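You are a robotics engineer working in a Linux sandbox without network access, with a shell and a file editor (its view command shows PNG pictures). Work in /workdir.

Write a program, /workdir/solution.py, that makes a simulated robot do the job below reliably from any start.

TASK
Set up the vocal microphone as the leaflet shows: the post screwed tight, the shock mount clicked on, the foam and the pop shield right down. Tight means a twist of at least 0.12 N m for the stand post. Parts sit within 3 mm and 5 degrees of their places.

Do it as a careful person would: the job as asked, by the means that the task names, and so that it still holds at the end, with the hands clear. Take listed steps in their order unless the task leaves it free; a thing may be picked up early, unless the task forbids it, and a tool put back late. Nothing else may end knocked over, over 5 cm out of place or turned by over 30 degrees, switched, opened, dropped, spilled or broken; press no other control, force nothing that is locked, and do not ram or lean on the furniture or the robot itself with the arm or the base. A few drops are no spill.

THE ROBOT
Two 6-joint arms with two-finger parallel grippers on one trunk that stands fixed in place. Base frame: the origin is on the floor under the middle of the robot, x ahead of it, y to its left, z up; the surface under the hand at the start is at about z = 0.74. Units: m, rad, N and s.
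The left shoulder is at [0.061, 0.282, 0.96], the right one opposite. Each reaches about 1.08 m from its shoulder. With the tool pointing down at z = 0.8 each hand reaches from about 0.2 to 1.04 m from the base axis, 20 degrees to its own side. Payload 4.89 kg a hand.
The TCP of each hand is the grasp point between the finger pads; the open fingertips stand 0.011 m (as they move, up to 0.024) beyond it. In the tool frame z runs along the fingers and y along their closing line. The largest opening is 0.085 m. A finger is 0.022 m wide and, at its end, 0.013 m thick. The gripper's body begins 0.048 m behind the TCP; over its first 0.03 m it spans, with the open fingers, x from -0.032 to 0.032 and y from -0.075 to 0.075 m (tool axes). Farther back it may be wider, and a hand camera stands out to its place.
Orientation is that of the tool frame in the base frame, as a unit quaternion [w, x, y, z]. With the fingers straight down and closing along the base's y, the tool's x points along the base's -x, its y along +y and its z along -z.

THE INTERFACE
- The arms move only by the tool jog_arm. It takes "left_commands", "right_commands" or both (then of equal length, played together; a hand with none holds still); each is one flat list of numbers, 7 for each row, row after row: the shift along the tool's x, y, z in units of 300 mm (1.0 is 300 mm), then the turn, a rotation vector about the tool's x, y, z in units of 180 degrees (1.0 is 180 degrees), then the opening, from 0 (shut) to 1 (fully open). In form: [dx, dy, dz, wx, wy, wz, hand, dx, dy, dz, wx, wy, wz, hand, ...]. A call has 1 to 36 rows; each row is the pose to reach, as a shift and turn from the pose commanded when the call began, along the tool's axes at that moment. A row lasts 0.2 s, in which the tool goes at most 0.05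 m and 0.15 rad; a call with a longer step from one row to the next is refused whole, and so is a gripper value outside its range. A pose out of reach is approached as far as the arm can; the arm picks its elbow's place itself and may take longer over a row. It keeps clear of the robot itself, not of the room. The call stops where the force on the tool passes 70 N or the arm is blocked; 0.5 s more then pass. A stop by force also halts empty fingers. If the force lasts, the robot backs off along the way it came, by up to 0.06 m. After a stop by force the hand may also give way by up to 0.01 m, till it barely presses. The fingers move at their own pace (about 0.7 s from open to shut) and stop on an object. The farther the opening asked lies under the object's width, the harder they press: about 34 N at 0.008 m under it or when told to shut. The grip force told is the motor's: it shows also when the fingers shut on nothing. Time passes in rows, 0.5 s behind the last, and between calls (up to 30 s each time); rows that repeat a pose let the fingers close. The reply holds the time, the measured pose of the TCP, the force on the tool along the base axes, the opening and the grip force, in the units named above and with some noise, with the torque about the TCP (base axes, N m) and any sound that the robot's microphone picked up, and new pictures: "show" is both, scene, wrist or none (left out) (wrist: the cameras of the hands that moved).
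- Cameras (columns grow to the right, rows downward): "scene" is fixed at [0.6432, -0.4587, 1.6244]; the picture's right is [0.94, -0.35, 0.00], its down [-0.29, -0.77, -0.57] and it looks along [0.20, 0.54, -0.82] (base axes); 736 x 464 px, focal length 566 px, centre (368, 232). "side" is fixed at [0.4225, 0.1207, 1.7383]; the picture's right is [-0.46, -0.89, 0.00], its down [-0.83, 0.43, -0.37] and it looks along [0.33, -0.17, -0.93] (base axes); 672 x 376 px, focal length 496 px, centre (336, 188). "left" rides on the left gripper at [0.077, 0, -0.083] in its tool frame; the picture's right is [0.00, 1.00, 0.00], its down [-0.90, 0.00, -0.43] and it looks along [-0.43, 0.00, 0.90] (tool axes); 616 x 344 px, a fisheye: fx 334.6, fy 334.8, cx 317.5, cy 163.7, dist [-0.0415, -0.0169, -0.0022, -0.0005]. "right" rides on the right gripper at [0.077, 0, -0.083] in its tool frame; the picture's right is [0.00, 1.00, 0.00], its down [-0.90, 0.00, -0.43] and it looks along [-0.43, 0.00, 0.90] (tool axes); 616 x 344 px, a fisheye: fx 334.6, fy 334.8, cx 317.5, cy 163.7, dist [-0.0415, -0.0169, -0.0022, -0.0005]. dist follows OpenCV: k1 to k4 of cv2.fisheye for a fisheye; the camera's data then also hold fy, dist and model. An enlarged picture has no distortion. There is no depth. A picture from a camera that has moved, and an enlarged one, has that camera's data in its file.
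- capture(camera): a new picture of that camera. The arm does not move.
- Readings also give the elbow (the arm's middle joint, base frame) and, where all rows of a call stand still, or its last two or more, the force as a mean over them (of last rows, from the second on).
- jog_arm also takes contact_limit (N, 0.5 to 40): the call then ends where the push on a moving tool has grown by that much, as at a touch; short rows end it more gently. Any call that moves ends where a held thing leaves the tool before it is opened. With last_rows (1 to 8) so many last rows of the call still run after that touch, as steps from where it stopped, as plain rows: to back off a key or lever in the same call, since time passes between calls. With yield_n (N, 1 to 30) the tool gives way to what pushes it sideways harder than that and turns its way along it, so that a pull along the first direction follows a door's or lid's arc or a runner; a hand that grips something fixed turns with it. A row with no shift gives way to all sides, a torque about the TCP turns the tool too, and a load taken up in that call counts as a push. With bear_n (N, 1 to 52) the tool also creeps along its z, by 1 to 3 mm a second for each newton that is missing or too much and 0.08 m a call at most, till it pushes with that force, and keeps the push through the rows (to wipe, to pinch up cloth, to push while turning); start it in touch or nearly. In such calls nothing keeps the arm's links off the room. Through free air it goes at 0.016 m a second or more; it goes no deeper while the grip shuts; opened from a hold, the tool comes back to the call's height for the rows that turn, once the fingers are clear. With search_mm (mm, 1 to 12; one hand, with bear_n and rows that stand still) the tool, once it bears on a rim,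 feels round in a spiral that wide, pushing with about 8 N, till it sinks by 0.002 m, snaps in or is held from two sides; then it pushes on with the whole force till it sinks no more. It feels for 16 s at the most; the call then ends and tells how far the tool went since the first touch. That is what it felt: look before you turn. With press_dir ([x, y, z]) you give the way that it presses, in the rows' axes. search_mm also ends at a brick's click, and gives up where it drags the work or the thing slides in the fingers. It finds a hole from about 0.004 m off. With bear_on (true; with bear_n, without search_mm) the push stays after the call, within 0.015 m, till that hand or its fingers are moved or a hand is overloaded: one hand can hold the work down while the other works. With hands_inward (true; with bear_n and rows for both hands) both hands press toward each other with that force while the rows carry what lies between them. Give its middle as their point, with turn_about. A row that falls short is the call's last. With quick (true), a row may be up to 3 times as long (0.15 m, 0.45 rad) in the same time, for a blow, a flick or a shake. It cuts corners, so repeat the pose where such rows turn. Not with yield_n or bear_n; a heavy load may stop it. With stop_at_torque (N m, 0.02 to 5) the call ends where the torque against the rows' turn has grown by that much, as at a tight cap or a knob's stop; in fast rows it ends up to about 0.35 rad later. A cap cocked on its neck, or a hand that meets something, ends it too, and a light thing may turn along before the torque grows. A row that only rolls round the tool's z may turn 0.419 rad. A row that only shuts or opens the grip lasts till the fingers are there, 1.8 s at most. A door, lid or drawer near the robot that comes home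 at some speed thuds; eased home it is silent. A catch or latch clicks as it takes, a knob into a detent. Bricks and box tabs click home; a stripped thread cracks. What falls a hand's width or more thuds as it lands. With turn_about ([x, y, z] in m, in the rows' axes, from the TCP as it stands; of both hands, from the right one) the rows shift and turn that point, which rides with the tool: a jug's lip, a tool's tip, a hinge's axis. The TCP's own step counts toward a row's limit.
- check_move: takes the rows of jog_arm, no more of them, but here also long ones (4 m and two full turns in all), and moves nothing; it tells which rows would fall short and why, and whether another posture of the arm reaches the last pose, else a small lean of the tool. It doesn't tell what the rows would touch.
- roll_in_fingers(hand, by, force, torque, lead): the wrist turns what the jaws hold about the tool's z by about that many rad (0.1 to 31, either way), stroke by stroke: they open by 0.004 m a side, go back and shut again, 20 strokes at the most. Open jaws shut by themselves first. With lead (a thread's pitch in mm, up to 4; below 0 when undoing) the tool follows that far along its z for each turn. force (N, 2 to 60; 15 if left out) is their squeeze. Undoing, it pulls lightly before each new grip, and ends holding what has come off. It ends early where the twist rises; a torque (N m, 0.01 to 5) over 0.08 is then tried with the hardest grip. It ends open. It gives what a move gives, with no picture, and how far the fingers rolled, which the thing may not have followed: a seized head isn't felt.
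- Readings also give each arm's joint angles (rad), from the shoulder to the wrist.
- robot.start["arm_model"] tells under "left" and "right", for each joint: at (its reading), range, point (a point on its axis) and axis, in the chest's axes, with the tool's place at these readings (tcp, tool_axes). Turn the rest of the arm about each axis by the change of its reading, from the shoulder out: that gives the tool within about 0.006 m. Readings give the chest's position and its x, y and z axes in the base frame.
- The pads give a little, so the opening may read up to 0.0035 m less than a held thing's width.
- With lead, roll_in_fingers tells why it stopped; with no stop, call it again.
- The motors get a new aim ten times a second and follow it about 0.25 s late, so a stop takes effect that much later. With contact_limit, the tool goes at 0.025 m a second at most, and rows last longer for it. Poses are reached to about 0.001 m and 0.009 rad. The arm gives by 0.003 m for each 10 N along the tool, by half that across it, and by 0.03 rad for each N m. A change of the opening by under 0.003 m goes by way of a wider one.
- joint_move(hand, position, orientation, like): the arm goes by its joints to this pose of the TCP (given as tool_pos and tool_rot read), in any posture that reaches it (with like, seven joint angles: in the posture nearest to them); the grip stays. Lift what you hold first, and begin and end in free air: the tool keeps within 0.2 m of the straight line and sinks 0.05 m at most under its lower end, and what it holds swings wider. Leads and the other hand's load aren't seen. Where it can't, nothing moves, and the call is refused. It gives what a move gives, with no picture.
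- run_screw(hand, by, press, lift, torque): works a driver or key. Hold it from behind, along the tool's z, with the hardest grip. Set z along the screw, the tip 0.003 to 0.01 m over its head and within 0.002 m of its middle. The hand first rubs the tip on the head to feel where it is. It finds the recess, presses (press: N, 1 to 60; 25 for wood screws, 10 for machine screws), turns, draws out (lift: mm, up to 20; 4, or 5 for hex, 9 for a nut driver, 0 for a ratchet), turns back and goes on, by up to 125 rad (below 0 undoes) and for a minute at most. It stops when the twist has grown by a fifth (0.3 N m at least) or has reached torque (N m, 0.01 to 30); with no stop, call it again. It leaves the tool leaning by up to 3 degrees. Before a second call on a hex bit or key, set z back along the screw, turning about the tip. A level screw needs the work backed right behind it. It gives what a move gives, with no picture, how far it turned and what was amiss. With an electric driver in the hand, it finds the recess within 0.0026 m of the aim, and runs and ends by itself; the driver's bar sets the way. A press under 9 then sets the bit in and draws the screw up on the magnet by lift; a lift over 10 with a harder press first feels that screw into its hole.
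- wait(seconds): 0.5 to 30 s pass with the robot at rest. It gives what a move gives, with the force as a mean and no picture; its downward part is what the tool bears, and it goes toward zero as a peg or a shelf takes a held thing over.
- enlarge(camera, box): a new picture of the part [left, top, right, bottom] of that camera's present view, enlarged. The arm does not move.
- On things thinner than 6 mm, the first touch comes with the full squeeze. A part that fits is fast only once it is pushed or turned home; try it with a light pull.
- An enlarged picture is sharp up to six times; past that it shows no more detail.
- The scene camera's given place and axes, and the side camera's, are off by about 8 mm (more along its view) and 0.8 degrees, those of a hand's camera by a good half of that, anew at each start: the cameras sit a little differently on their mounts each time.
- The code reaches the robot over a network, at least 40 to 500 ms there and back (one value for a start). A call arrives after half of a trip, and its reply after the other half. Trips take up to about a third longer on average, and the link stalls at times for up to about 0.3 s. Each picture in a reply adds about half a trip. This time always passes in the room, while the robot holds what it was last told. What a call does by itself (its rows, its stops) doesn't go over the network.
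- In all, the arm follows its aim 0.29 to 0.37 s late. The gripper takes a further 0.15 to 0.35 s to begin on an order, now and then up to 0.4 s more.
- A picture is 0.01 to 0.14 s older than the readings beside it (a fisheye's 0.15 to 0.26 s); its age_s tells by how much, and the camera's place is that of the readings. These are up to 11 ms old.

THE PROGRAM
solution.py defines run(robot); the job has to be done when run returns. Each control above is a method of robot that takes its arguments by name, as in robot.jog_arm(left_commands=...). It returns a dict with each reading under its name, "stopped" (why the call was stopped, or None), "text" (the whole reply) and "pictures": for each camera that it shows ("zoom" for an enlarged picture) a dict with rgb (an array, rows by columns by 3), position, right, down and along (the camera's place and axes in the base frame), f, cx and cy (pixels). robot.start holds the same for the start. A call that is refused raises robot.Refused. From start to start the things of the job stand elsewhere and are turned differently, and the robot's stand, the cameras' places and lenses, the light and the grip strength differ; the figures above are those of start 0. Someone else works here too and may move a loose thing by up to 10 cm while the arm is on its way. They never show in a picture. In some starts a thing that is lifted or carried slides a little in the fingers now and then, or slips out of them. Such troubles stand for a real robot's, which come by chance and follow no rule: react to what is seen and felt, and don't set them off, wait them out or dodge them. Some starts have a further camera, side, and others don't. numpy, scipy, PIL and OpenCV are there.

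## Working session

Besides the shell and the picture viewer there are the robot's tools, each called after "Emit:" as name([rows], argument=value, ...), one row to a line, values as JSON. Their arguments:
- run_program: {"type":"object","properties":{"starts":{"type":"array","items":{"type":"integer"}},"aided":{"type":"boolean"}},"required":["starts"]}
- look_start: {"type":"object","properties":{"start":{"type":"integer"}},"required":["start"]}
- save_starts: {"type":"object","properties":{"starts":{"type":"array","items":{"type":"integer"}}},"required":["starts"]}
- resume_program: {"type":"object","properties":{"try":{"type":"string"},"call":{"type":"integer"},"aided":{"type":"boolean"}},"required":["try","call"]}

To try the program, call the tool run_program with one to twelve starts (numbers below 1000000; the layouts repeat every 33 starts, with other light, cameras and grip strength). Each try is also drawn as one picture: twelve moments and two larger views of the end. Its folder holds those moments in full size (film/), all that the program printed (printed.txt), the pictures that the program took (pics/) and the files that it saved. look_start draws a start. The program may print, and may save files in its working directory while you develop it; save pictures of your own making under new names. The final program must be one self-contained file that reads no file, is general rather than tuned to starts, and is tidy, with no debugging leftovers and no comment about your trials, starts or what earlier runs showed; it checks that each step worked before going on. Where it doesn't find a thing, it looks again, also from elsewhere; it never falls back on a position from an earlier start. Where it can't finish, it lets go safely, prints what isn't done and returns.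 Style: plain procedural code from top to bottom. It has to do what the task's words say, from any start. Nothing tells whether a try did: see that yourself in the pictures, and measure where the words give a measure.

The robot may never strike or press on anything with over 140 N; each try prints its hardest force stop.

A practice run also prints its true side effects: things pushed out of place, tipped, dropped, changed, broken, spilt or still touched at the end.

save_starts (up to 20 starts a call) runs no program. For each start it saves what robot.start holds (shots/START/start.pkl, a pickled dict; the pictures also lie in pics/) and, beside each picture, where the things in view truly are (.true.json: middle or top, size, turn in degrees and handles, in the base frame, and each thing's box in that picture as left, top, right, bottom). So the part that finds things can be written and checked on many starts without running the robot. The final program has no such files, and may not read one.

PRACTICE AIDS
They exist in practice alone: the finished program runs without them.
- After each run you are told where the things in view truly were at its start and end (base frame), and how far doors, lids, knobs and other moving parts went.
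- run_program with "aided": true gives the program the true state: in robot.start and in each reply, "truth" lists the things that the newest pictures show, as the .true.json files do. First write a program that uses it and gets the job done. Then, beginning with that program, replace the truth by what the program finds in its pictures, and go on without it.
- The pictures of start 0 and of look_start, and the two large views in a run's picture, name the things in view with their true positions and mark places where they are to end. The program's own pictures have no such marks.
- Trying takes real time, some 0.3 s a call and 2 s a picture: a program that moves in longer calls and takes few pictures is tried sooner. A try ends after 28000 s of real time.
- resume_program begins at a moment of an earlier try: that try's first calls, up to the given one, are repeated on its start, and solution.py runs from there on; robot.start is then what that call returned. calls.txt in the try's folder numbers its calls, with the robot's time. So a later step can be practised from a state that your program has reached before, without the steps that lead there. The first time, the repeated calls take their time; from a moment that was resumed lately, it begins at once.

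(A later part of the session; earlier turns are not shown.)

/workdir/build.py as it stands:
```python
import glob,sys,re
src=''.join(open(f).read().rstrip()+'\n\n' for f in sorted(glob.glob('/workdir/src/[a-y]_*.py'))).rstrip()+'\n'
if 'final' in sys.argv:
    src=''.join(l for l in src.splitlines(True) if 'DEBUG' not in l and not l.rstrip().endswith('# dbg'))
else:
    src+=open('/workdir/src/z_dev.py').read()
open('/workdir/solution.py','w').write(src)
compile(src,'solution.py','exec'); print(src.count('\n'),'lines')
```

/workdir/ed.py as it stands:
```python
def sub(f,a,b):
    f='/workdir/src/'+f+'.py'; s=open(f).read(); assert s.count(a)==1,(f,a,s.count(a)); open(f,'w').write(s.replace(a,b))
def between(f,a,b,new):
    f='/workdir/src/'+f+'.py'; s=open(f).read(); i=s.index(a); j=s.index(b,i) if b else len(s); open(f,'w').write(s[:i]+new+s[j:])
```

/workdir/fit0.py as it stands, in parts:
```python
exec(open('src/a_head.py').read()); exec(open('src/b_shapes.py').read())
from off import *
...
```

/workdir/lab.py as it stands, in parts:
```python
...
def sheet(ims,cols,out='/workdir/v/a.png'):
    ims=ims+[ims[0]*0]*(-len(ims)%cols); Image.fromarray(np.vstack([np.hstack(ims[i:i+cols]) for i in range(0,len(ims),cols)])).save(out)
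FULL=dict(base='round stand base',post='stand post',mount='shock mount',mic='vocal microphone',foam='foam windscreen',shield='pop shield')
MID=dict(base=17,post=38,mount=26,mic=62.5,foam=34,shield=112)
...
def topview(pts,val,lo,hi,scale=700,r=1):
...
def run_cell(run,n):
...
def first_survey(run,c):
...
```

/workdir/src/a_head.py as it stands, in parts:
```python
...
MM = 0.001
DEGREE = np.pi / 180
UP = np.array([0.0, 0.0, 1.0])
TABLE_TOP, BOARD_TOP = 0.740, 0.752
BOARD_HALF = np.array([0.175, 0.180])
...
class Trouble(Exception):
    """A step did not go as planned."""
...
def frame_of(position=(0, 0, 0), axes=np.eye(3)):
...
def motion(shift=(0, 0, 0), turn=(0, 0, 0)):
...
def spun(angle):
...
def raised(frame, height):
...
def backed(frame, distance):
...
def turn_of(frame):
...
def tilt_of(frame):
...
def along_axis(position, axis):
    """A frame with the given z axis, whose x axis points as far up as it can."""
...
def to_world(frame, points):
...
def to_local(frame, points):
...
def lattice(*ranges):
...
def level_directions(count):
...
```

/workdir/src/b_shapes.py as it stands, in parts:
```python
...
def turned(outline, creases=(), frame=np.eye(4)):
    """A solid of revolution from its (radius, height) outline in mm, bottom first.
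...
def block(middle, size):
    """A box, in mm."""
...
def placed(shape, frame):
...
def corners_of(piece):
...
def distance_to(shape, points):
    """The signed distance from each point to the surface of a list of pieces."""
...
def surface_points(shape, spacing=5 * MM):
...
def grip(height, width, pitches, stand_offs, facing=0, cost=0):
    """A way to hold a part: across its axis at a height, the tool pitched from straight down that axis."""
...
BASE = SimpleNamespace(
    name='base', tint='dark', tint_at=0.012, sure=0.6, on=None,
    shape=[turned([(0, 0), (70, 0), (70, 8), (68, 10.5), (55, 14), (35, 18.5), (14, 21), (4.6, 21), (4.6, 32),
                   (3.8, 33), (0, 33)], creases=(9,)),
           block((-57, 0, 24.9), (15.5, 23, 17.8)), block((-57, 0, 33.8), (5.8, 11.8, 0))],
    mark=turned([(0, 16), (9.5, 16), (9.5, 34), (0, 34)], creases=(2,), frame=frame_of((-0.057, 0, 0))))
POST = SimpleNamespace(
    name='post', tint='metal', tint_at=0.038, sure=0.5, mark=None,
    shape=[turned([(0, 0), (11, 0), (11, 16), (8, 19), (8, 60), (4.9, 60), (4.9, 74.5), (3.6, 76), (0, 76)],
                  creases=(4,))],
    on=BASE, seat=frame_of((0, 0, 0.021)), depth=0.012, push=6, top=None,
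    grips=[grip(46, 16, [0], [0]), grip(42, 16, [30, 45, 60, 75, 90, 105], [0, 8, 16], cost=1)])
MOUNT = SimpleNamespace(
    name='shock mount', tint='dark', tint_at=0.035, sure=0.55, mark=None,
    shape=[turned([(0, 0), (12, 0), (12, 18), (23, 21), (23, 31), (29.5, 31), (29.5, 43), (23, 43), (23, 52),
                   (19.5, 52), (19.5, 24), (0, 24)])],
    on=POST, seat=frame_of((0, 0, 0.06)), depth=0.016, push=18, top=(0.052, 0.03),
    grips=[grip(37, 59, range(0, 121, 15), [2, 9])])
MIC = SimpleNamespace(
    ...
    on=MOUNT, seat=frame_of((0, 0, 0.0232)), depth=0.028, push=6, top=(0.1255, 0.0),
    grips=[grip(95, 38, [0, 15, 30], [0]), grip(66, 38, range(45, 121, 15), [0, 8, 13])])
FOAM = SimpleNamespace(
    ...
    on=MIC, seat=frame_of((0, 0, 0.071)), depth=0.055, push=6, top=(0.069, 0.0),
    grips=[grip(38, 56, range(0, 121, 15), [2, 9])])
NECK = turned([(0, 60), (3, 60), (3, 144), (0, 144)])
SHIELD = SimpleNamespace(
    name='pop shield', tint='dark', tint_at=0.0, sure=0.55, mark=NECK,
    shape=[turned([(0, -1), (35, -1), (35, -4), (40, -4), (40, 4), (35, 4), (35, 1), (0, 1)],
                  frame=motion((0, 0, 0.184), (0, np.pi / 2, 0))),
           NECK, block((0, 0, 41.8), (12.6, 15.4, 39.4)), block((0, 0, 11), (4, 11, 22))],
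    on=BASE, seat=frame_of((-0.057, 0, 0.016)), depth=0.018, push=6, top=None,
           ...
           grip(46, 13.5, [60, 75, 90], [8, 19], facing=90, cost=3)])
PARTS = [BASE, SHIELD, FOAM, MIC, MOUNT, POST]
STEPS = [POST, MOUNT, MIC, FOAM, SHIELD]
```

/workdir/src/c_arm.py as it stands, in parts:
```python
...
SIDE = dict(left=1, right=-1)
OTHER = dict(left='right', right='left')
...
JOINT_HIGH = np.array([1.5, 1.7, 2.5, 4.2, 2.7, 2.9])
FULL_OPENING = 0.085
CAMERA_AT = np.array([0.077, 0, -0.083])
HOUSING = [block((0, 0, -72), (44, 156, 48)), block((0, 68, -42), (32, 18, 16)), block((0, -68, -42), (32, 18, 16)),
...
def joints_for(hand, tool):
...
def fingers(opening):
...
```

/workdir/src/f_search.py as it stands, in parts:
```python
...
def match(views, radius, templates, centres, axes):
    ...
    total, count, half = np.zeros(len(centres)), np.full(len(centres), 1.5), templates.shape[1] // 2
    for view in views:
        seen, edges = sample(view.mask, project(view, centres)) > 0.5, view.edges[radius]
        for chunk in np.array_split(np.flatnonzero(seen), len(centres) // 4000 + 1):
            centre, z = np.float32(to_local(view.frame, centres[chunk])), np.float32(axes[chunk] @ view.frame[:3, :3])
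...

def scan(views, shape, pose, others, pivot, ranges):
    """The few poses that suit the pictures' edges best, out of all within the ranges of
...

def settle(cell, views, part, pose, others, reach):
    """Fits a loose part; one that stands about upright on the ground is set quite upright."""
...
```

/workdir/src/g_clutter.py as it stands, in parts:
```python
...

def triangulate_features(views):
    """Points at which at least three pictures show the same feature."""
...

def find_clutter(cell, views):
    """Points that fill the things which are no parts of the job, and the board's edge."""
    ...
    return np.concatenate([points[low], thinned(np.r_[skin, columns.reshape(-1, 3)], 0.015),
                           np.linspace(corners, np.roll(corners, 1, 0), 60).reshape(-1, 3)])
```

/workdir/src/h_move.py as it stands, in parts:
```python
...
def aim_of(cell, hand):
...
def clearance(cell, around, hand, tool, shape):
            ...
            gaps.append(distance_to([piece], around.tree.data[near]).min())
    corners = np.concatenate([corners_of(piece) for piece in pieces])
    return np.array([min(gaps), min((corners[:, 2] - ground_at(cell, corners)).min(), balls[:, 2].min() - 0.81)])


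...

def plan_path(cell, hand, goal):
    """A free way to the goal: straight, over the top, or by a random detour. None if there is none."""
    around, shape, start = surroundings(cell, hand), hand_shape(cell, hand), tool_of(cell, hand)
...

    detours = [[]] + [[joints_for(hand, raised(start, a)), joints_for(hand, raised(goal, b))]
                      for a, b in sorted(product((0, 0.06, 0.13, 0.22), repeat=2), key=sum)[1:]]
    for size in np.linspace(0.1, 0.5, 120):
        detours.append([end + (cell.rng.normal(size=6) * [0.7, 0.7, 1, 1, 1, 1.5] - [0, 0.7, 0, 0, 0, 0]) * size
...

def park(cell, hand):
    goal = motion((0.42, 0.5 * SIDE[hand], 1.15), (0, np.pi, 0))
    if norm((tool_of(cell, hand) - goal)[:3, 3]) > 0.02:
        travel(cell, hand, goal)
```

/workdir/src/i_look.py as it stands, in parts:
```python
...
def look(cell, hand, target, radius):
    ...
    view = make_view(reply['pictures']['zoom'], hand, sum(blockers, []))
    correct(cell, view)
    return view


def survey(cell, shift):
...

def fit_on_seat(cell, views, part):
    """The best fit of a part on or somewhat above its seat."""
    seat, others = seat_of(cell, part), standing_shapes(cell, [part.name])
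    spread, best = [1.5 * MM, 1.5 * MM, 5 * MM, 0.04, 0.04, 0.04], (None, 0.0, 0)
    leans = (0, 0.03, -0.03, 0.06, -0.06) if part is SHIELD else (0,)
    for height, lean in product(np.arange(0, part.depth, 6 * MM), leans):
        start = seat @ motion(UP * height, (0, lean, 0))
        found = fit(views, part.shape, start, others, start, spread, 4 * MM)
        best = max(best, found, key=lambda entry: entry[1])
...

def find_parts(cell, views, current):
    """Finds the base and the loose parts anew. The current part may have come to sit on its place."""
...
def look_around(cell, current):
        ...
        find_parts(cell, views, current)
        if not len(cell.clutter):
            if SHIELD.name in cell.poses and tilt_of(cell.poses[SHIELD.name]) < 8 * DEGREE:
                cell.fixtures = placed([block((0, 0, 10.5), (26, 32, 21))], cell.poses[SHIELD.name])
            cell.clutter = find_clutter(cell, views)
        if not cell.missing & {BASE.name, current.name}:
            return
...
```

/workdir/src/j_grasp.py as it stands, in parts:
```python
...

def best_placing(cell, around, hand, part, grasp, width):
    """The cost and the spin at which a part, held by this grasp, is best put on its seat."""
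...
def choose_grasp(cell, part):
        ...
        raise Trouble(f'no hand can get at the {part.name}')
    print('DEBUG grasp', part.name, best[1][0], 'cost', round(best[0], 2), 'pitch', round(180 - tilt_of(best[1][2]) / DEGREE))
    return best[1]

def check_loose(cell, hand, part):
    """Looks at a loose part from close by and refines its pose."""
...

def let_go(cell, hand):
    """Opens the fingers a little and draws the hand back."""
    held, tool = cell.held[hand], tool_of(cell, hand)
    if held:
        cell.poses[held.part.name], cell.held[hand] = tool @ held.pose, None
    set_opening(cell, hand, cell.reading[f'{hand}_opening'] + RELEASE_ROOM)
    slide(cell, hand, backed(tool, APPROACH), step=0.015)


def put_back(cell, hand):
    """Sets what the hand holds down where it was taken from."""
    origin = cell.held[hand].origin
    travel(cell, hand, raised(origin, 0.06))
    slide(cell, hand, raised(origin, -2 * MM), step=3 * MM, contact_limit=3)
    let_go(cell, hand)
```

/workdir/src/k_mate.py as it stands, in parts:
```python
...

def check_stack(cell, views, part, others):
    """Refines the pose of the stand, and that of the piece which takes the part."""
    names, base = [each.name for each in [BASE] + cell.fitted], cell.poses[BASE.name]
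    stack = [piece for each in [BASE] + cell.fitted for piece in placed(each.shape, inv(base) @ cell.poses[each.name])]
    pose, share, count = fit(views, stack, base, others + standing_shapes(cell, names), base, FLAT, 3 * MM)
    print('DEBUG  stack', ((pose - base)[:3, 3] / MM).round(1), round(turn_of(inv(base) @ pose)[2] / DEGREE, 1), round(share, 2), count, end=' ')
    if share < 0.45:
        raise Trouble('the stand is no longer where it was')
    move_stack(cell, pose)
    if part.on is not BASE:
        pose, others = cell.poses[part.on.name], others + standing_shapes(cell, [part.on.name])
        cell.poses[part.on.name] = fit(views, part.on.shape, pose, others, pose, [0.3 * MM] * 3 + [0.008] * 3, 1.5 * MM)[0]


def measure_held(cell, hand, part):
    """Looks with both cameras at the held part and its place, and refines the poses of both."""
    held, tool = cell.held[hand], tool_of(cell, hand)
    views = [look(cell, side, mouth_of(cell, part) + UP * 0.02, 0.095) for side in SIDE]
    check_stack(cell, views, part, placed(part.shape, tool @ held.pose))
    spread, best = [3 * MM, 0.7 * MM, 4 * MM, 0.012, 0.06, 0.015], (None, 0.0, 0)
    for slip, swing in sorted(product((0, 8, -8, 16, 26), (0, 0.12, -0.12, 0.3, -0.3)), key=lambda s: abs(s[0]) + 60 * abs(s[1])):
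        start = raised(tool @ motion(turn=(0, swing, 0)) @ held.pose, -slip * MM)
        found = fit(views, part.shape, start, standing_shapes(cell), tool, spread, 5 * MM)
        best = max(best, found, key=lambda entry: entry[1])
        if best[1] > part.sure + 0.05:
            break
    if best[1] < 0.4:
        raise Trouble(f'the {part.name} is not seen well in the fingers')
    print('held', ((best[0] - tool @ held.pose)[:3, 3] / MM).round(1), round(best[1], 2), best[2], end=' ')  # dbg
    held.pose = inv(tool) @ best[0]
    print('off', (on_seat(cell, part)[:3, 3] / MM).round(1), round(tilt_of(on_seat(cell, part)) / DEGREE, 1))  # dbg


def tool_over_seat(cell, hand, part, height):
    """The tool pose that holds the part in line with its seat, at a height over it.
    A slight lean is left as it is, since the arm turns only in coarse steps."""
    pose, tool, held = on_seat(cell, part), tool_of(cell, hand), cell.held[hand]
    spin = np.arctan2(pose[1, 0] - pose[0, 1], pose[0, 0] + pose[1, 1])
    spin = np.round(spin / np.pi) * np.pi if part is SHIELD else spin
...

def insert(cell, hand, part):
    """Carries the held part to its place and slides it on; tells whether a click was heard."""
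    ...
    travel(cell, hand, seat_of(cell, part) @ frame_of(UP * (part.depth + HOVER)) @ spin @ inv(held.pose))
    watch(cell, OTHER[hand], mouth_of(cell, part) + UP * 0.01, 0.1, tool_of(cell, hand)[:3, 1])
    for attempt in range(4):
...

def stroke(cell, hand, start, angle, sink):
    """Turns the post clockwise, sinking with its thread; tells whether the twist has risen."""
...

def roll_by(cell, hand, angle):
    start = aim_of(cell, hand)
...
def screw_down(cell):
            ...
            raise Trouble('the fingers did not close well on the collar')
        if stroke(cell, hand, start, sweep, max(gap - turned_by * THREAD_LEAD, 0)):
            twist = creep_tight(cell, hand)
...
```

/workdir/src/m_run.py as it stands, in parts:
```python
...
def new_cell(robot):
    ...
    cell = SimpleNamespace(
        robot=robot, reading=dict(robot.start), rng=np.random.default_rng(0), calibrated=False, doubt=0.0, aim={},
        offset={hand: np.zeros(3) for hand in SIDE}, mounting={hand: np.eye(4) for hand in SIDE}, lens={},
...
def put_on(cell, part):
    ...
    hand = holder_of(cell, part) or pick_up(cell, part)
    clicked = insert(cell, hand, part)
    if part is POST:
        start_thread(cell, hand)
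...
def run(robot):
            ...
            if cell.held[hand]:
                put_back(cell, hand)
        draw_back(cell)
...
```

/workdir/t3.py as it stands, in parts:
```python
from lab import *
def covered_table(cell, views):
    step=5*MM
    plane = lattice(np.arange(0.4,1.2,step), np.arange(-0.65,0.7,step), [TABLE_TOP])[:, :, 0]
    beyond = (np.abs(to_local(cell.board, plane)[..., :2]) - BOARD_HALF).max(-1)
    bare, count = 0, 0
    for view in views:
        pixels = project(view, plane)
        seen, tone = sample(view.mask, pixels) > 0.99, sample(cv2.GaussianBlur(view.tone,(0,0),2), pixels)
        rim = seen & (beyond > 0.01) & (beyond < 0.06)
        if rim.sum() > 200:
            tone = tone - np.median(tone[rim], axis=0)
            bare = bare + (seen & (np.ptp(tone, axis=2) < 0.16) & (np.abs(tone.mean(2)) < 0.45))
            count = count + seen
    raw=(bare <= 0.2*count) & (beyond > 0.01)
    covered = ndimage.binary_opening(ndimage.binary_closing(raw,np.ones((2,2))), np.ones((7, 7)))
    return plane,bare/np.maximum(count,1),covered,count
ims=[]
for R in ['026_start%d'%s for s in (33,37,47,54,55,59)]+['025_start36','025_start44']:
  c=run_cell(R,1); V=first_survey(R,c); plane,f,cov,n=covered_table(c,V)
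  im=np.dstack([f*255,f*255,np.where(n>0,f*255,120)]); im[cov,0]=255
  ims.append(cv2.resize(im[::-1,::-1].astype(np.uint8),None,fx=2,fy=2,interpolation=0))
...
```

View /workdir/v/a.png

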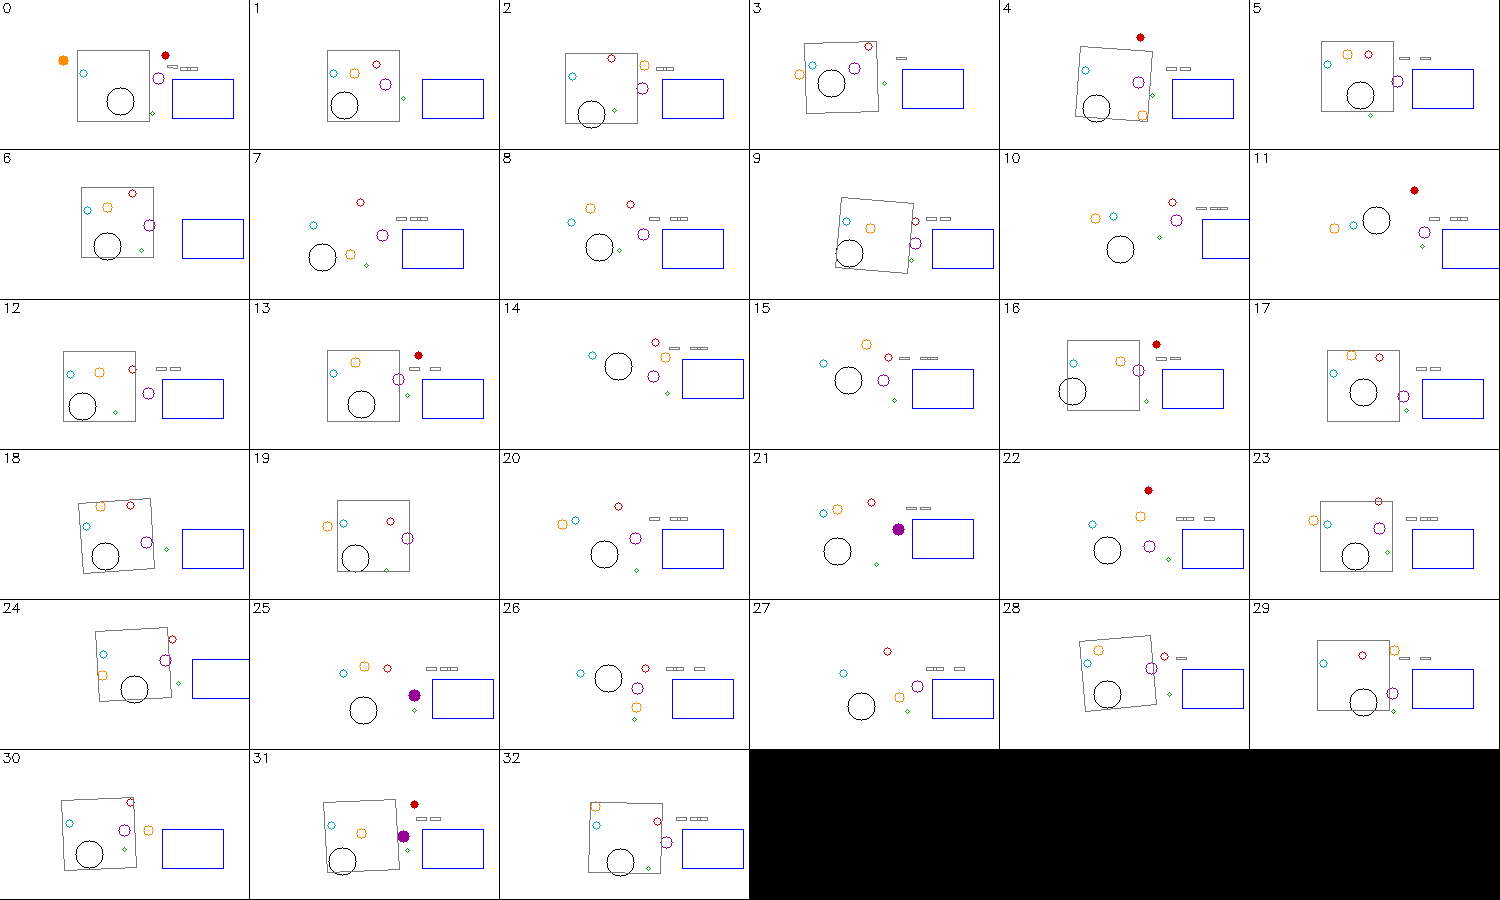

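```bash
cd /workdir && cat > t4.py <<'EOF'
from ed import *
# ---- scan
between('f_search','def scan(','def settle(','''def scan(views, shape, pose, others, pivot, ranges, spread):
    """Fits a shape that may have shifted along the pivot frame's x and z, and swung about its y, within three ranges."""
    lever = norm(to_local(pivot, surface_points(placed(shape, pose))), axis=1).max()
    xs, zs, swings = (np.linspace(low, high, int((high - low) / step) + 1)
                      for (low, high), step in zip(ranges, (1.5 * MM, 1.5 * MM, 2 * MM / lever)))
    shifts, scores = lattice(xs, [0], zs)[:, 0, :, None] @ pivot[:3, :3].T, np.zeros((len(swings), len(xs), len(zs)))
    for view in views:
        points, normals = clear_edges(view, placed(shape, pose), others, 4 * MM)
        ends, edges = to_local(pivot, np.array([points, points + MM * normals])), view.edges[2]
        for k, swing in enumerate(swings if len(points) > 5 else []):
            points, tips = to_world(pivot @ motion(turn=(0, swing, 0)), ends)
            way = np.round(np.arctan2(*(project(view, tips) - project(view, points)).T[::-1]) * (8 / np.pi)).astype(int)
            pixels = np.clip(project(view, points + shifts) + 1.5, 0, np.array(edges.shape[:0:-1]) - 1).astype(int)
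            scores[k] += edges[way & 7, pixels[..., 1], pixels[..., 0]].mean(-1)
    peaks = np.argwhere(scores == ndimage.maximum_filter(scores, 3))
    best = fit(views, shape, pose, others, pivot, spread, 4 * MM)
    for k, i, j in peaks[np.argsort(-scores[tuple(peaks.T)])[:3]]:
        start = pivot @ motion((xs[i], 0, zs[j]), (0, swings[k], 0)) @ inv(pivot) @ pose
        found = fit(views, shape, start, others, pivot, spread, 3 * MM)
        if found[1] > best[1] + 0.02:
            best = found
    return best


''')
sub('i_look','''    correct(cell, view)
    return view
''','''    correct(cell, view)
    add_search_maps(view)
    return view
''')
sub('i_look','''    for view in views:
        add_search_maps(view)
''','')
between('i_look','def fit_on_seat(','def find_parts(','''def fit_on_seat(cell, views, part):
    """The best fit of a part on or somewhat above its seat."""
    seat, lean = seat_of(cell, part), 0.08 * (part is SHIELD)
    return scan(views, part.shape, seat, standing_shapes(cell, [part.name]), seat,
                [(0, 0), (0, part.depth), (-lean, lean)], [1.5 * MM, 1.5 * MM, 5 * MM, 0.04, 0.04, 0.04])


''')
between('k_mate','def check_stack(','def tool_over_seat(','''def check_stack(cell, views, part, others):
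    """Refines the pose of the stand, and that of the piece which takes the part."""
    names, base = [each.name for each in [BASE] + cell.fitted], cell.poses[BASE.name]
    stack = [piece for each in [BASE] + cell.fitted for piece in placed(each.shape, inv(base) @ cell.poses[each.name])]
    pose, share, count = fit(views, stack, base, others + standing_shapes(cell, names), base, [0.02] * 2 + [1e-5] * 4, 3 * MM)
    print('DEBUG  stack', ((pose - base)[:3, 3] / MM).round(1), round(share, 2), count, end=' ')
    if share < 0.45:
        raise Trouble('the stand is no longer where it was')
    move_stack(cell, pose)
    others = others + standing_shapes(cell, [part.on.name])
    if part is SHIELD:
        # Only the socket shows how the base is turned.
        base, others = cell.poses[BASE.name], others + placed(BASE.shape[:1], pose)
        pose, share, count = scan(views, BASE.shape[1:], base, others, base @ motion(turn=(np.pi / 2, 0, 0)),
                                  [(0, 0), (0, 0), (-0.4, 0.4)], [1e-5] * 4 + [0.05, 1e-5])
        print('socket', round(turn_of(inv(base) @ pose)[2] / DEGREE, 1), round(share, 2), count, end=' ')  # dbg
        if share > 0.5 and count > 25:
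            move_stack(cell, pose)
    elif part is not POST:
        pose = cell.poses[part.on.name]
        cell.poses[part.on.name] = fit(views, part.on.shape, pose, others, pose, [0.3 * MM] * 3 + [0.008] * 3, 1.5 * MM)[0]


def measure_held(cell, hand, part):
    """Looks with both cameras at the held part and its place, and refines the poses of both."""
    held, tool = cell.held[hand], tool_of(cell, hand)
    views = [look(cell, side, mouth_of(cell, part) + UP * 0.02, 0.095) for side in SIDE]
    check_stack(cell, views, part, placed(part.shape, tool @ held.pose))
    pose, share, count = scan(views, part.shape, tool @ held.pose, standing_shapes(cell), tool,
                              [(-0.022, 0.022), (-0.015, 0.03), (-0.35, 0.35)], [3 * MM, 0.7 * MM, 4 * MM, 0.012, 0.06, 0.015])
    if share < 0.4:
        raise Trouble(f'the {part.name} is not seen well in the fingers')
    print('held', ((pose - tool @ held.pose)[:3, 3] / MM).round(1), round(share, 2), count, end=' ')  # dbg
    held.pose = inv(tool) @ pose
    print('off', (on_seat(cell, part)[:3, 3] / MM).round(1), round(tilt_of(on_seat(cell, part)) / DEGREE, 1))  # dbg


''')
# ---- thread
between('k_mate','def stroke(','def roll_by(','''def stroke(cell, hand, start, axis, angle, sink):
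    """Turns the post clockwise about an axis given in the tool frame, sinking with its thread;
    tells whether the twist has risen."""
    tools = [start @ axis @ motion(UP * min(turn * THREAD_LEAD, sink), UP * turn) @ inv(axis)
             for turn in np.linspace(0, angle, int(angle / 0.135) + 2)[1:]]
    return bool(follow(cell, hand, tools, rest=0, stop_at_torque=0.1)['stopped'])


def start_thread(cell, hand):
    """Gives the post its first turn before it is let go, where it is held from above."""
    tool, axis = aim_of(cell, hand), cell.held[hand].pose @ motion(turn=(np.pi, 0, 0))
    if tilt_of(axis) < 5 * DEGREE:
        for low, high in free_rolls(cell, hand, tool, COLLAR_WIDTH + RELEASE_ROOM):
            if low <= 0.1 < high:
                stroke(cell, hand, backed(tool, -0.6 * MM), axis, min(high, 4.2), 2 * MM)


''')
sub('k_mate','stroke(cell, hand, start, sweep,','stroke(cell, hand, start, np.eye(4), sweep,')
# ---- planner
sub('h_move','''    corners = np.concatenate([corners_of(piece) for piece in pieces])
''','''    corners = np.concatenate([corners_of(piece) for piece in pieces])
    gaps.append(corners[:, 0].min() - TRUNK_FRONT)
''')
sub('c_arm','FULL_OPENING = 0.085\n','FULL_OPENING, TRUNK_FRONT = 0.085, 0.16\n')
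sub('h_move','''    detours = [[]] + [[joints_for(hand, raised(start, a)), joints_for(hand, raised(goal, b))]
                      for a, b in sorted(product((0, 0.06, 0.13, 0.22), repeat=2), key=sum)[1:]]
''','''    steps = [(0, 0), (0, 0.06), (0, 0.13), (0.08, 0.08), (0, 0.22), (0.1, 0.2)]
    detours = [[]] + [[joints_for(hand, raised(backed(end, back), rise)) for end, (back, rise) in zip((start, goal), pair)]
                      for pair in sorted(product(steps, repeat=2), key=np.sum)[1:]]
    detours += [[first, joints_for(hand, parking_pose(hand)), last] for first, last in detours[1:]]
''')
sub('h_move','def plan_path(','''def parking_pose(hand):
    return motion((0.42, 0.5 * SIDE[hand], 1.15), (0, np.pi, 0))


def plan_path(''')
sub('h_move','straight, over the top, or by a random detour','straight, over the top, by the parking pose or by a random detour')
between('h_move','def park(',None,'''def park(cell, hand):
    if norm((tool_of(cell, hand) - parking_pose(hand))[:3, 3]) > 0.02:
        travel(cell, hand, parking_pose(hand))
''')
# ---- clutter
sub('g_clutter','def find_clutter(','''def covered_table(cell, views):
    """Points that fill the space, as high as the synthesiser, over patches where the pictures show no bare table."""
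    plane = lattice(np.arange(0.5, 1.15, 5 * MM), np.arange(-0.62, 0.62, 5 * MM), [TABLE_TOP])[:, :, 0]
    beyond = (np.abs(to_local(cell.board, plane)[..., :2]) - BOARD_HALF).max(-1)
    bare, count = 0, 0
    for view in views:
        pixels = project(view, plane)
        seen, tone = sample(view.mask, pixels) > 0.99, sample(cv2.GaussianBlur(view.tone, (0, 0), 2), pixels)
        rim = seen & (beyond > 0.01) & (beyond < 0.06)
        if rim.sum() > 200:
            tone = tone - np.median(tone[rim], axis=0)
            bare = bare + (seen & (np.ptp(tone, axis=2) < 0.16) & (np.abs(tone.mean(2)) < 0.45))
            count = count + seen
    columns = plane[:, :, None] + np.outer(np.linspace(0.01, 0.066, 5), UP)
    covered = (bare <= 0.2 * count) & (beyond > 0.01) & (distance_to(standing_shapes(cell), columns).min(-1) > 0.022)
    covered = ndimage.binary_opening(ndimage.binary_closing(covered, np.ones((2, 2))), np.ones((7, 7)))
    return thinned(columns[covered].reshape(-1, 3), 0.01)


def find_clutter(''')
sub('g_clutter','''np.linspace(corners, np.roll(corners, 1, 0), 60).reshape(-1, 3)])''','''covered_table(cell, views), np.linspace(corners, np.roll(corners, 1, 0), 60).reshape(-1, 3)])''')
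# ---- staging
sub('b_shapes','grip(42, 16, [30, 45, 60, 75, 90, 105], [0, 8, 16], cost=1)','grip(42, 16, range(30, 136, 15), [0, 8, 16], cost=1)')
sub('b_shapes','grip(37, 59, range(0, 121, 15), [2, 9])','grip(37, 59, range(0, 151, 15), [2, 9])')
sub('b_shapes','grip(66, 38, range(45, 121, 15)','grip(66, 38, range(45, 136, 15)')
sub('b_shapes','grip(38, 56, range(0, 121, 15)','grip(38, 56, range(0, 151, 15)')
between('j_grasp','def best_placing(','def check_loose(','''def best_placing(cell, around, hand, places, rise, grasp, width):
    """Of several poses for a part held by this grasp, the cost of the best one and that pose."""
    choices = [(tool, raised(tool, rise), backed(tool, APPROACH)) for tool in np.array(places) @ grasp]
    cost, number = cheapest(cell, around, hand, choices, bare_hand(width + RELEASE_ROOM))
    return cost, None if number is None else places[number]


def touches(shape, grasp, width):
    return distance_to(shape, to_world(grasp, surface_points(bare_hand(width + 2 * MM), 4 * MM))).min() < 0


def around_seat(cell, part):
    return surroundings(cell, leave_out=[part.name] + [part.on.name] * (part.on is not BASE))


def best_seating(cell, around, hand, part, grasp, width):
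    if touches(placed(part.on.shape, inv(part.seat)), grasp, width):
        return np.inf, None
    places = [seat_of(cell, part) @ spin for spin in spins_of(part)]
    return best_placing(cell, around, hand, places, part.depth + HOVER, grasp, width)


def grasps_for(part):
    """Tool poses in a part's frame, with their costs and widths."""
    return [(way.cost + abs(pitch) + 60 * (stand_off - way.stand_offs[0]),
             backed(spun(way.facing) @ motion(UP * way.height, (0, np.pi + pitch, 0)), stand_off), way.width)
            for way in part.grips for pitch, stand_off in product(np.union1d(way.pitches, -way.pitches), way.stand_offs)]


def choose_grasp(cell, part):
    """The hand, the spin, the grasp and its width that suit both the picking and the placing best.
    A grasp that serves only to shift the part elsewhere comes last."""
    pose, spins, best = cell.poses[part.name], spins_of(part), (np.inf, None)
    here, there = surroundings(cell, leave_out=[part.name]), around_seat(cell, part)
    options = [(cost + cell.doubt * cell.rng.random(), hand, grasp, width)
               for cost, grasp, width in grasps_for(part) if not touches(part.shape, grasp, width) for hand in SIDE]
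    for cost, hand, grasp, width in sorted(options, key=lambda option: option[0]):
        if cost > best[0]:
            break
        choices = [(tool, backed(tool, APPROACH / 2), backed(tool, APPROACH), raised(tool, 0.06))
                   for tool in (pose @ spin @ grasp for spin in spins)]
        picking, number = cheapest(cell, here, hand, choices, bare_hand(width + PICK_ROOM) + fingers(width))
        if cost + picking < best[0]:
            total = cost + picking + min(best_seating(cell, there, hand, part, grasp, width)[0], 15)
            best = min(best, (total, (hand, spins[number], grasp, width)), key=lambda entry: entry[0])
    if best[1] is None:
        raise Trouble(f'no hand can get at the {part.name}')
    print('DEBUG grasp', part.name, best[1][0], 'cost', round(best[0], 2), 'pitch', round(180 - tilt_of(best[1][2]) / DEGREE))
    return best[1]


''')
between('j_grasp','def let_go(',None,'''def let_go(cell, hand):
    """Opens the fingers, at first so little that they still steady the part, and draws the hand back."""
    held, tool = cell.held[hand], tool_of(cell, hand)
    width = held.width if held else cell.reading[f'{hand}_opening']
    if held:
        cell.poses[held.part.name], cell.held[hand] = tool @ held.pose, None
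        set_opening(cell, hand, width + 3 * MM)
    set_opening(cell, hand, width + RELEASE_ROOM)
    slide(cell, hand, backed(tool, APPROACH), step=0.015)


def resting_places(cell, around, part):
    """Poses for a part on the freest spots of the board: upright ones, and lying ones with the top toward the robot."""
    piece, spots = part.shape[0], to_world(cell.board, lattice(*[np.linspace(-0.12, 0.12, 13)] * 2, [0]).reshape(-1, 3))
    spots = spots[np.argsort(-around.tree.query(spots + UP * 0.02)[0])[:8:2]]
    upright = [frame_of(spot) for spot in spots]
    lying = [along_axis(spot + UP * piece.half[0], way) @ frame_of(-piece.middle)
             for spot in spots for way in level_directions(8) if way[0] < 0.1]
    return [[pose @ spin for pose in poses for spin in spins_of(part)
             if around.tree.query(to_world(pose, corners_of(piece)))[0].min() > 0.012] for poses in (upright, lying)]


def set_down(cell, hand):
    """Sets what the hand holds down on a free spot of the board, or else where it was taken from."""
    held, around = cell.held[hand], surroundings(cell)
    goal = held.origin
    for places in resting_places(cell, around, held.part)[::-1] if held.part is not SHIELD else []:
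        place = best_placing(cell, around, hand, places, 0.06, inv(held.pose), held.width)[1] if places else None
        goal = goal if place is None else place @ inv(held.pose)
    park(cell, OTHER[hand])
    travel(cell, hand, raised(goal, 0.06))
    slide(cell, hand, raised(goal, -5 * MM), step=3 * MM, contact_limit=3)
    let_go(cell, hand)
''')
between('k_mate','def insert(','    watch(cell, OTHER[hand], mouth_of','''def seating_for(cell, hand):
    """The pose on its seat that suits the held part best; None if it cannot be put on as it is held."""
    held = cell.held[hand]
    return best_seating(cell, around_seat(cell, held.part), hand, held.part, inv(held.pose), held.width)[1]


def insert(cell, hand, part):
    """Carries the held part to its place and slides it on; tells whether a click was heard."""
    place = seating_for(cell, hand)
    if place is None:
        raise Trouble(f'the {part.name} cannot be put on as it is held')
    park(cell, OTHER[hand])
    travel(cell, hand, raised(place, part.depth + HOVER) @ inv(cell.held[hand].pose))
''')
sub('m_run','''    clicked = insert(cell, hand, part)
''','''    if seating_for(cell, hand) is None:
        set_down(cell, hand)
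        look_around(cell, part)
        hand = pick_up(cell, part)
    clicked = insert(cell, hand, part)
''')
sub('m_run','put_back(cell, hand)','set_down(cell, hand)')
EOF
python t4.py && python build.py && cat > t2.py <<'EOF'
from lab import *
import io,contextlib
ims=[]
for d in sorted(glob.glob('runs/02[4-6]_*')):
    R=d.split('/')[1]
    try: c=run_cell(R,1)
    except Exception as e: print(R,'no cell'); continue
    V=first_survey(R,c)
    if not c.fitted: continue
    t=time.process_time(); old=c.clutter; c.clutter=find_clutter(c,V); t=time.process_time()-t
    print(R,len(old),len(c.clutter),round(t,1))
    P=np.r_[c.clutter,surface_points(standing_shapes(c))]
    ims.append(cv2.resize(topview(P,P[:,2],0.74,0.95,scale=500,r=2),None,fx=0.72,fy=0.72,interpolation=cv2.INTER_AREA))
    for part in STEPS[1:]:
        if part.on.name not in [p.name for p in c.fitted]+['base']: break
        for cl in (old,c.clutter):
            c2=SimpleNamespace(**vars(c)); c2.clutter=cl; t=time.process_time()
            try: choose_grasp(c2,part)
            except Trouble as e: print(e)
        if part is MOUNT: c.fitted=c.fitted[:1]
        c.poses[part.name]=seat_of(c,part); c.fitted.append(part)
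sheet(ims,3)
EOF
python t2.py | sed 's/DEBUG grasp //' | awk '/^0/{printf "\n%s:",$0;next}{printf " | %s",$0}' | sed 's/ cost//g;s/ pitch//g;s/shock mount/mnt/g;s/microphone/mic/g;s/pop shield/sh/g;s/left/L/g;s/right/R/g'
```

```text
1567 lines

024_start1 no cell:
025_start35 3025 16601 6.3: | mnt R 2.13 0 | mnt R 2.13 0 | mic R 0.82 30 | mic R 0.93 30 | foam R 1.22 0 | foam R 1.22 0 | sh L 3.75 0 | sh L 3.75 0
025_start36 1957 18679 3.4: | mnt L 0.64 0 | mnt L 0.64 0 | mic L 0.91 30 | mic L 0.92 30 | foam L 1.85 15 | foam L 1.85 15 | sh L 4.0 0 | sh L 4.0 0
025_start44 2556 13308 4.4: | mnt R 1.94 15 | mnt R 1.94 15 | mic R 2.1 60 | mic R 3.69 60 | foam L 0.91 15 | foam L 0.91 15 | sh L 4.52 15 | sh L 4.52 15
026_start33 3028 14649 4.3: | mnt R 0.72 0 | mnt R 0.72 0 | mic R 2.53 45 | mic R 2.6 45 | foam L 1.79 30 | foam L 1.79 30 | sh L 3.6 0 | sh L 3.6 0
026_start37 2305 14459 4.3: | mnt R 0.87 0 | mnt R 0.86 0 | mic R 19.99 120 | mic R 19.24 120 | foam R 1.23 0 | foam R 1.23 0 | sh L 3.87 0 | sh L 3.87 0
026_start47 1033 15652 4.1: | mnt R 1.48 15 | mnt R 1.48 15 | mic R 0.82 30 | mic R 0.82 30 | foam R 1.52 15 | foam R 1.52 15 | sh L 5.75 45 | sh L 5.75 45
026_start54 2260 15671 4.1: | mnt R 2.12 60 | mnt R 2.79 45 | mic R 0.78 30 | mic R 0.78 30 | foam R 2.12 45 | foam R 2.12 45 | sh L 3.81 0 | sh L 3.81 0
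026_start55 2598 14963 3.9: | mnt L 0.9 0 | mnt L 0.89 0 | mic R 2.47 60 | mic R 3.41 60 | foam R 0.46 0 | foam R 0.46 0 | sh L 3.7 0 | sh L 3.7 0
026_start59 2491 14734 4.4: | mnt L 1.14 0 | mnt L 1.14 0 | mic R 0.54 15 | mic R 0.54 15 | foam L 0.71 0 | foam L 0.76 0 | sh L 3.8 0 | sh L 3.8 0
```

View /workdir/v/a.png

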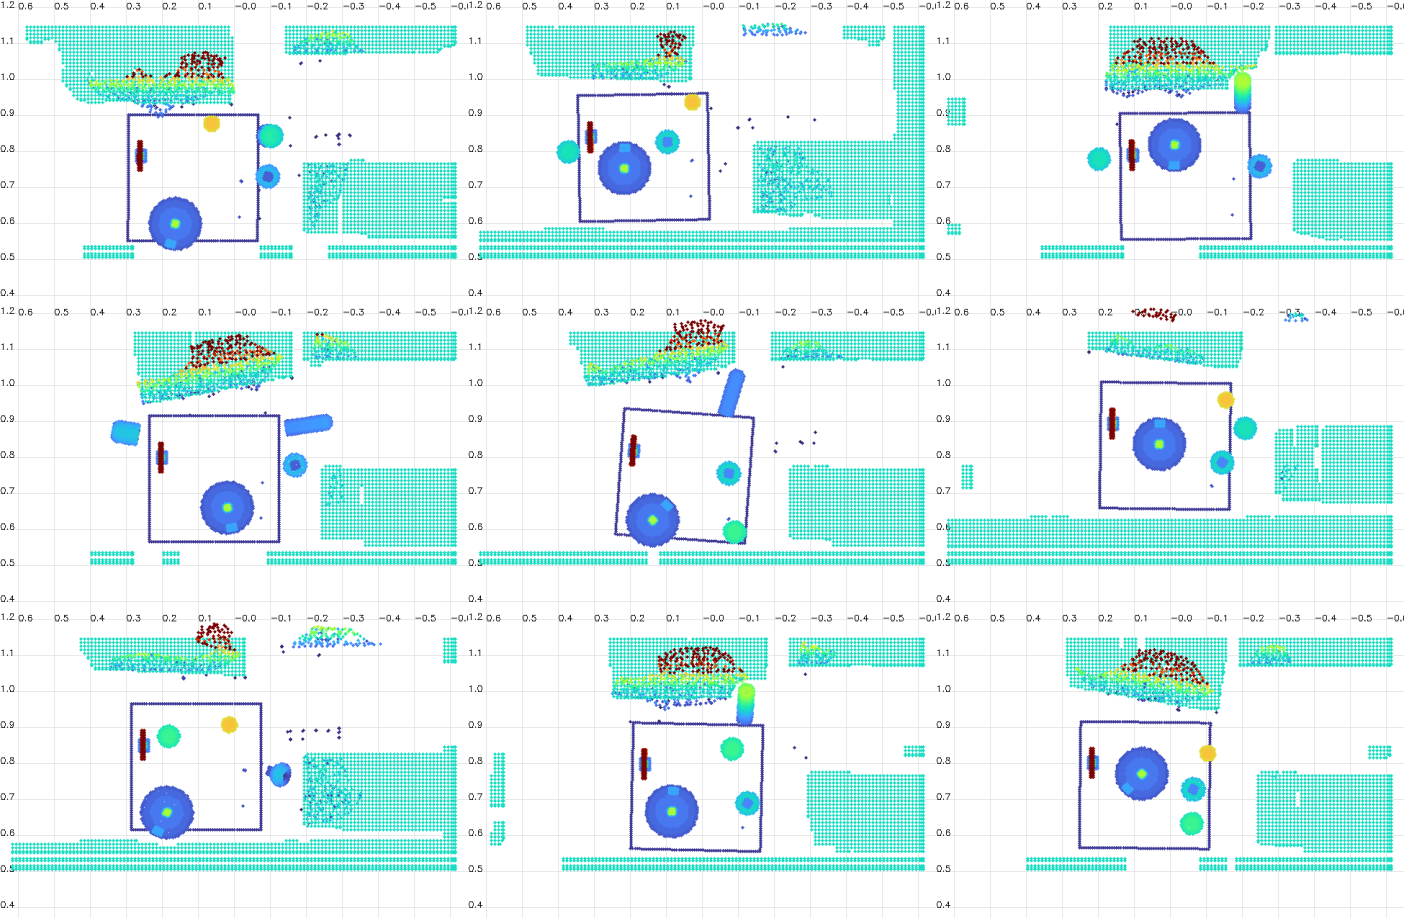

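```bash
cd /workdir && cat > t4.py <<'EOF'
from ed import *
between('g_clutter','def covered_table(',None,'''def covered_table(cell, views):
    """Points on top of the things over patches where no picture shows the bare table."""
    step = 5 * MM
    plane = lattice(np.arange(cell.board[0, 3] - BOARD_HALF[0], 1.2, step), np.arange(-0.62, 0.62, step), [TABLE_TOP])[:, :, 0]
    beyond = (np.abs(to_local(cell.board, plane)[..., :2]) - BOARD_HALF).max(-1)
    bare, count = 0, 0
    for view in views:
        pixels = project(view, plane)
        seen, tone = sample(view.mask, pixels) > 0.99, sample(cv2.GaussianBlur(view.tone, (0, 0), 2), pixels)
        rim = seen & (beyond > 0.01) & (beyond < 0.06)
        if rim.sum() > 200:
            tone = tone - np.median(tone[rim], axis=0)
            bare = bare + (seen & (np.ptp(tone, axis=2) < 0.16) & (np.abs(tone.mean(2)) < 0.45))
            count = count + seen
    by_part = np.any([distance_to(standing_shapes(cell), plane + UP * height) < 0.022 for height in (0.01, 0.04, 0.07)], 0)
    covered = ndimage.binary_closing((bare <= 0.2 * count) & (beyond > 0.01) & ~by_part, np.ones((2, 2)))
    covered = ndimage.binary_opening(covered, np.ones((7, 7)))
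    # Beside the board stands the synthesiser; behind it stand sheets that lean back.
    behind = covered & (plane[..., 0] > cell.board[0, 3] + BOARD_HALF[0])
    heights = np.where(behind, np.minimum(2.2 * step * np.cumsum(behind, axis=0), SHEET_HEIGHT), SYNTHESISER_HEIGHT)
    return plane[covered] + np.outer(heights[covered], UP)


def find_clutter(cell, views):
    """Points that fill the things which are no parts of the job, and the board's edge."""
    points = thinned(triangulate_features(views), 8 * MM)
    height = points[:, 2] - ground_at(cell, points)
    keep = (height > 5 * MM) & (height < 0.3) & (distance_to(standing_shapes(cell), points) > 0.012)
    points, low = points[keep], height[keep] < 0.015
    bodies = points[~low][(cdist(points[~low], points[~low]) < 0.06).sum(1) >= 4]
    i, j = np.nonzero(cdist(bodies, bodies) < 0.1)
    tops = thinned(np.r_[np.linspace(bodies[i], bodies[j], 7).reshape(-1, 3), covered_table(cell, views)], 0.01)
    columns = np.linspace(tops, tops * [1, 1, 0] + UP * TABLE_TOP, 15).reshape(-1, 3)
    corners = to_world(cell.board, np.c_[BOARD_HALF * [[1, 1], [1, -1], [-1, -1], [-1, 1]], np.zeros(4)])
    rim = np.linspace(corners, np.roll(corners, 1, 0), 60).reshape(-1, 3)
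    return np.concatenate([points[low], tops, thinned(columns, 0.02), rim])
''')
sub('g_clutter','def triangulate_features(','SYNTHESISER_HEIGHT, SHEET_HEIGHT = 0.066, 0.27\n\n\ndef triangulate_features(')
EOF
python t4.py && python build.py && python t2.py | sed 's/DEBUG grasp //' | awk '/^0/{printf "\n%s:",$0;next}{printf " | %s",$0}' | sed 's/ cost//g;s/ pitch//g;s/shock mount/mnt/g;s/microphone/mic/g;s/pop shield/sh/g;s/left/L/g;s/right/R/g'
```

```text
1572 lines

024_start1 no cell:
025_start35 3025 12265 6.3: | mnt R 2.13 0 | mnt R 2.13 0 | mic R 0.82 30 | mic R 0.82 30 | foam R 1.22 0 | foam R 1.22 0 | sh L 3.75 0 | sh L 3.75 0
025_start36 1957 10559 3.1: | mnt L 0.64 0 | mnt L 0.64 0 | mic L 0.91 30 | mic L 0.91 30 | foam L 1.85 15 | foam L 1.85 15 | sh L 4.0 0 | sh L 4.0 0
025_start44 2556 9114 2.8: | mnt R 1.94 15 | mnt R 1.94 15 | mic R 2.1 60 | mic R 2.19 60 | foam L 0.91 15 | foam L 0.91 15 | sh L 4.52 15 | sh L 4.52 15
026_start33 3028 10621 6.5: | mnt R 0.72 0 | mnt R 0.72 0 | mic R 2.53 45 | mic R 2.56 45 | foam L 1.79 30 | foam L 1.79 30 | sh L 3.6 0 | sh L 3.6 0
026_start37 2305 9171 5.5: | mnt R 0.87 0 | mnt R 0.86 0 | mic R 19.99 120 | mic R 19.24 120 | foam R 1.23 0 | foam R 1.23 0 | sh L 3.87 0 | sh L 3.87 0
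026_start47 1033 4976 3.4: | mnt R 1.48 15 | mnt R 1.48 15 | mic R 0.82 30 | mic R 0.82 30 | foam R 1.52 15 | foam R 1.52 15 | sh L 5.75 45 | sh L 5.75 45
026_start54 2260 7999 7.1: | mnt R 2.12 60 | mnt R 2.23 60 | mic R 0.78 30 | mic R 0.78 30 | foam R 2.12 45 | foam R 2.12 45 | sh L 3.81 0 | sh L 3.81 0
026_start55 2598 9903 6.0: | mnt L 0.9 0 | mnt L 0.89 0 | mic R 2.47 60 | mic R 2.44 60 | foam R 0.46 0 | foam R 0.46 0 | sh L 3.7 0 | sh L 3.7 0
026_start59 2491 10522 4.4: | mnt L 1.14 0 | mnt L 1.14 0 | mic R 0.54 15 | mic R 0.54 15 | foam L 0.71 0 | foam L 0.71 0 | sh L 3.8 0 | sh L 3.8 0
```

View /workdir/v/a.png

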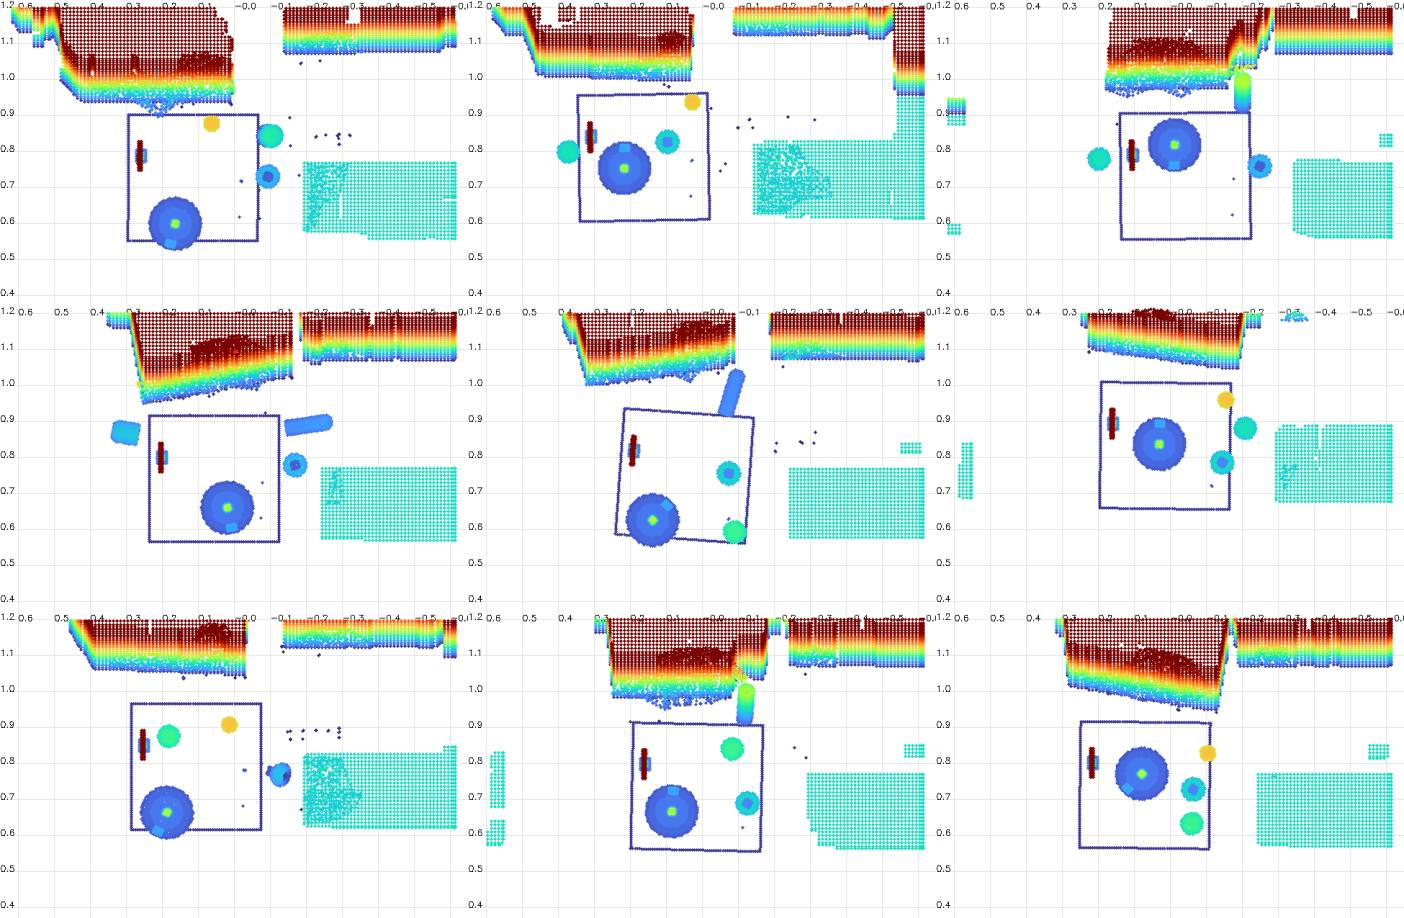

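```bash
cd /workdir && cat > t4.py <<'EOF'
from ed import *
sub('i_look','''        if not len(cell.clutter):
            if SHIELD.name in cell.poses and tilt_of(cell.poses[SHIELD.name]) < 8 * DEGREE:
                cell.fixtures = placed([block((0, 0, 10.5), (26, 32, 21))], cell.poses[SHIELD.name])
            cell.clutter = find_clutter(cell, views)
''','''        if not cell.mapped:
            if SHIELD.name in cell.poses and tilt_of(cell.poses[SHIELD.name]) < 8 * DEGREE:
                cell.fixtures = placed(SHIELD_HOLDER, cell.poses[SHIELD.name])
            cell.clutter, cell.mapped = find_clutter(cell, views), not cell.missing
''')
sub('b_shapes','PARTS = [','SHIELD_HOLDER = [block((0, 0, 10.5), (26, 32, 21))]\nPARTS = [')
sub('m_run','calibrated=False, doubt=0.0, aim={},','calibrated=False, mapped=False,\n        doubt=0.0, aim={},')
EOF
python t4.py && python build.py
```

```text
1574 lines
```

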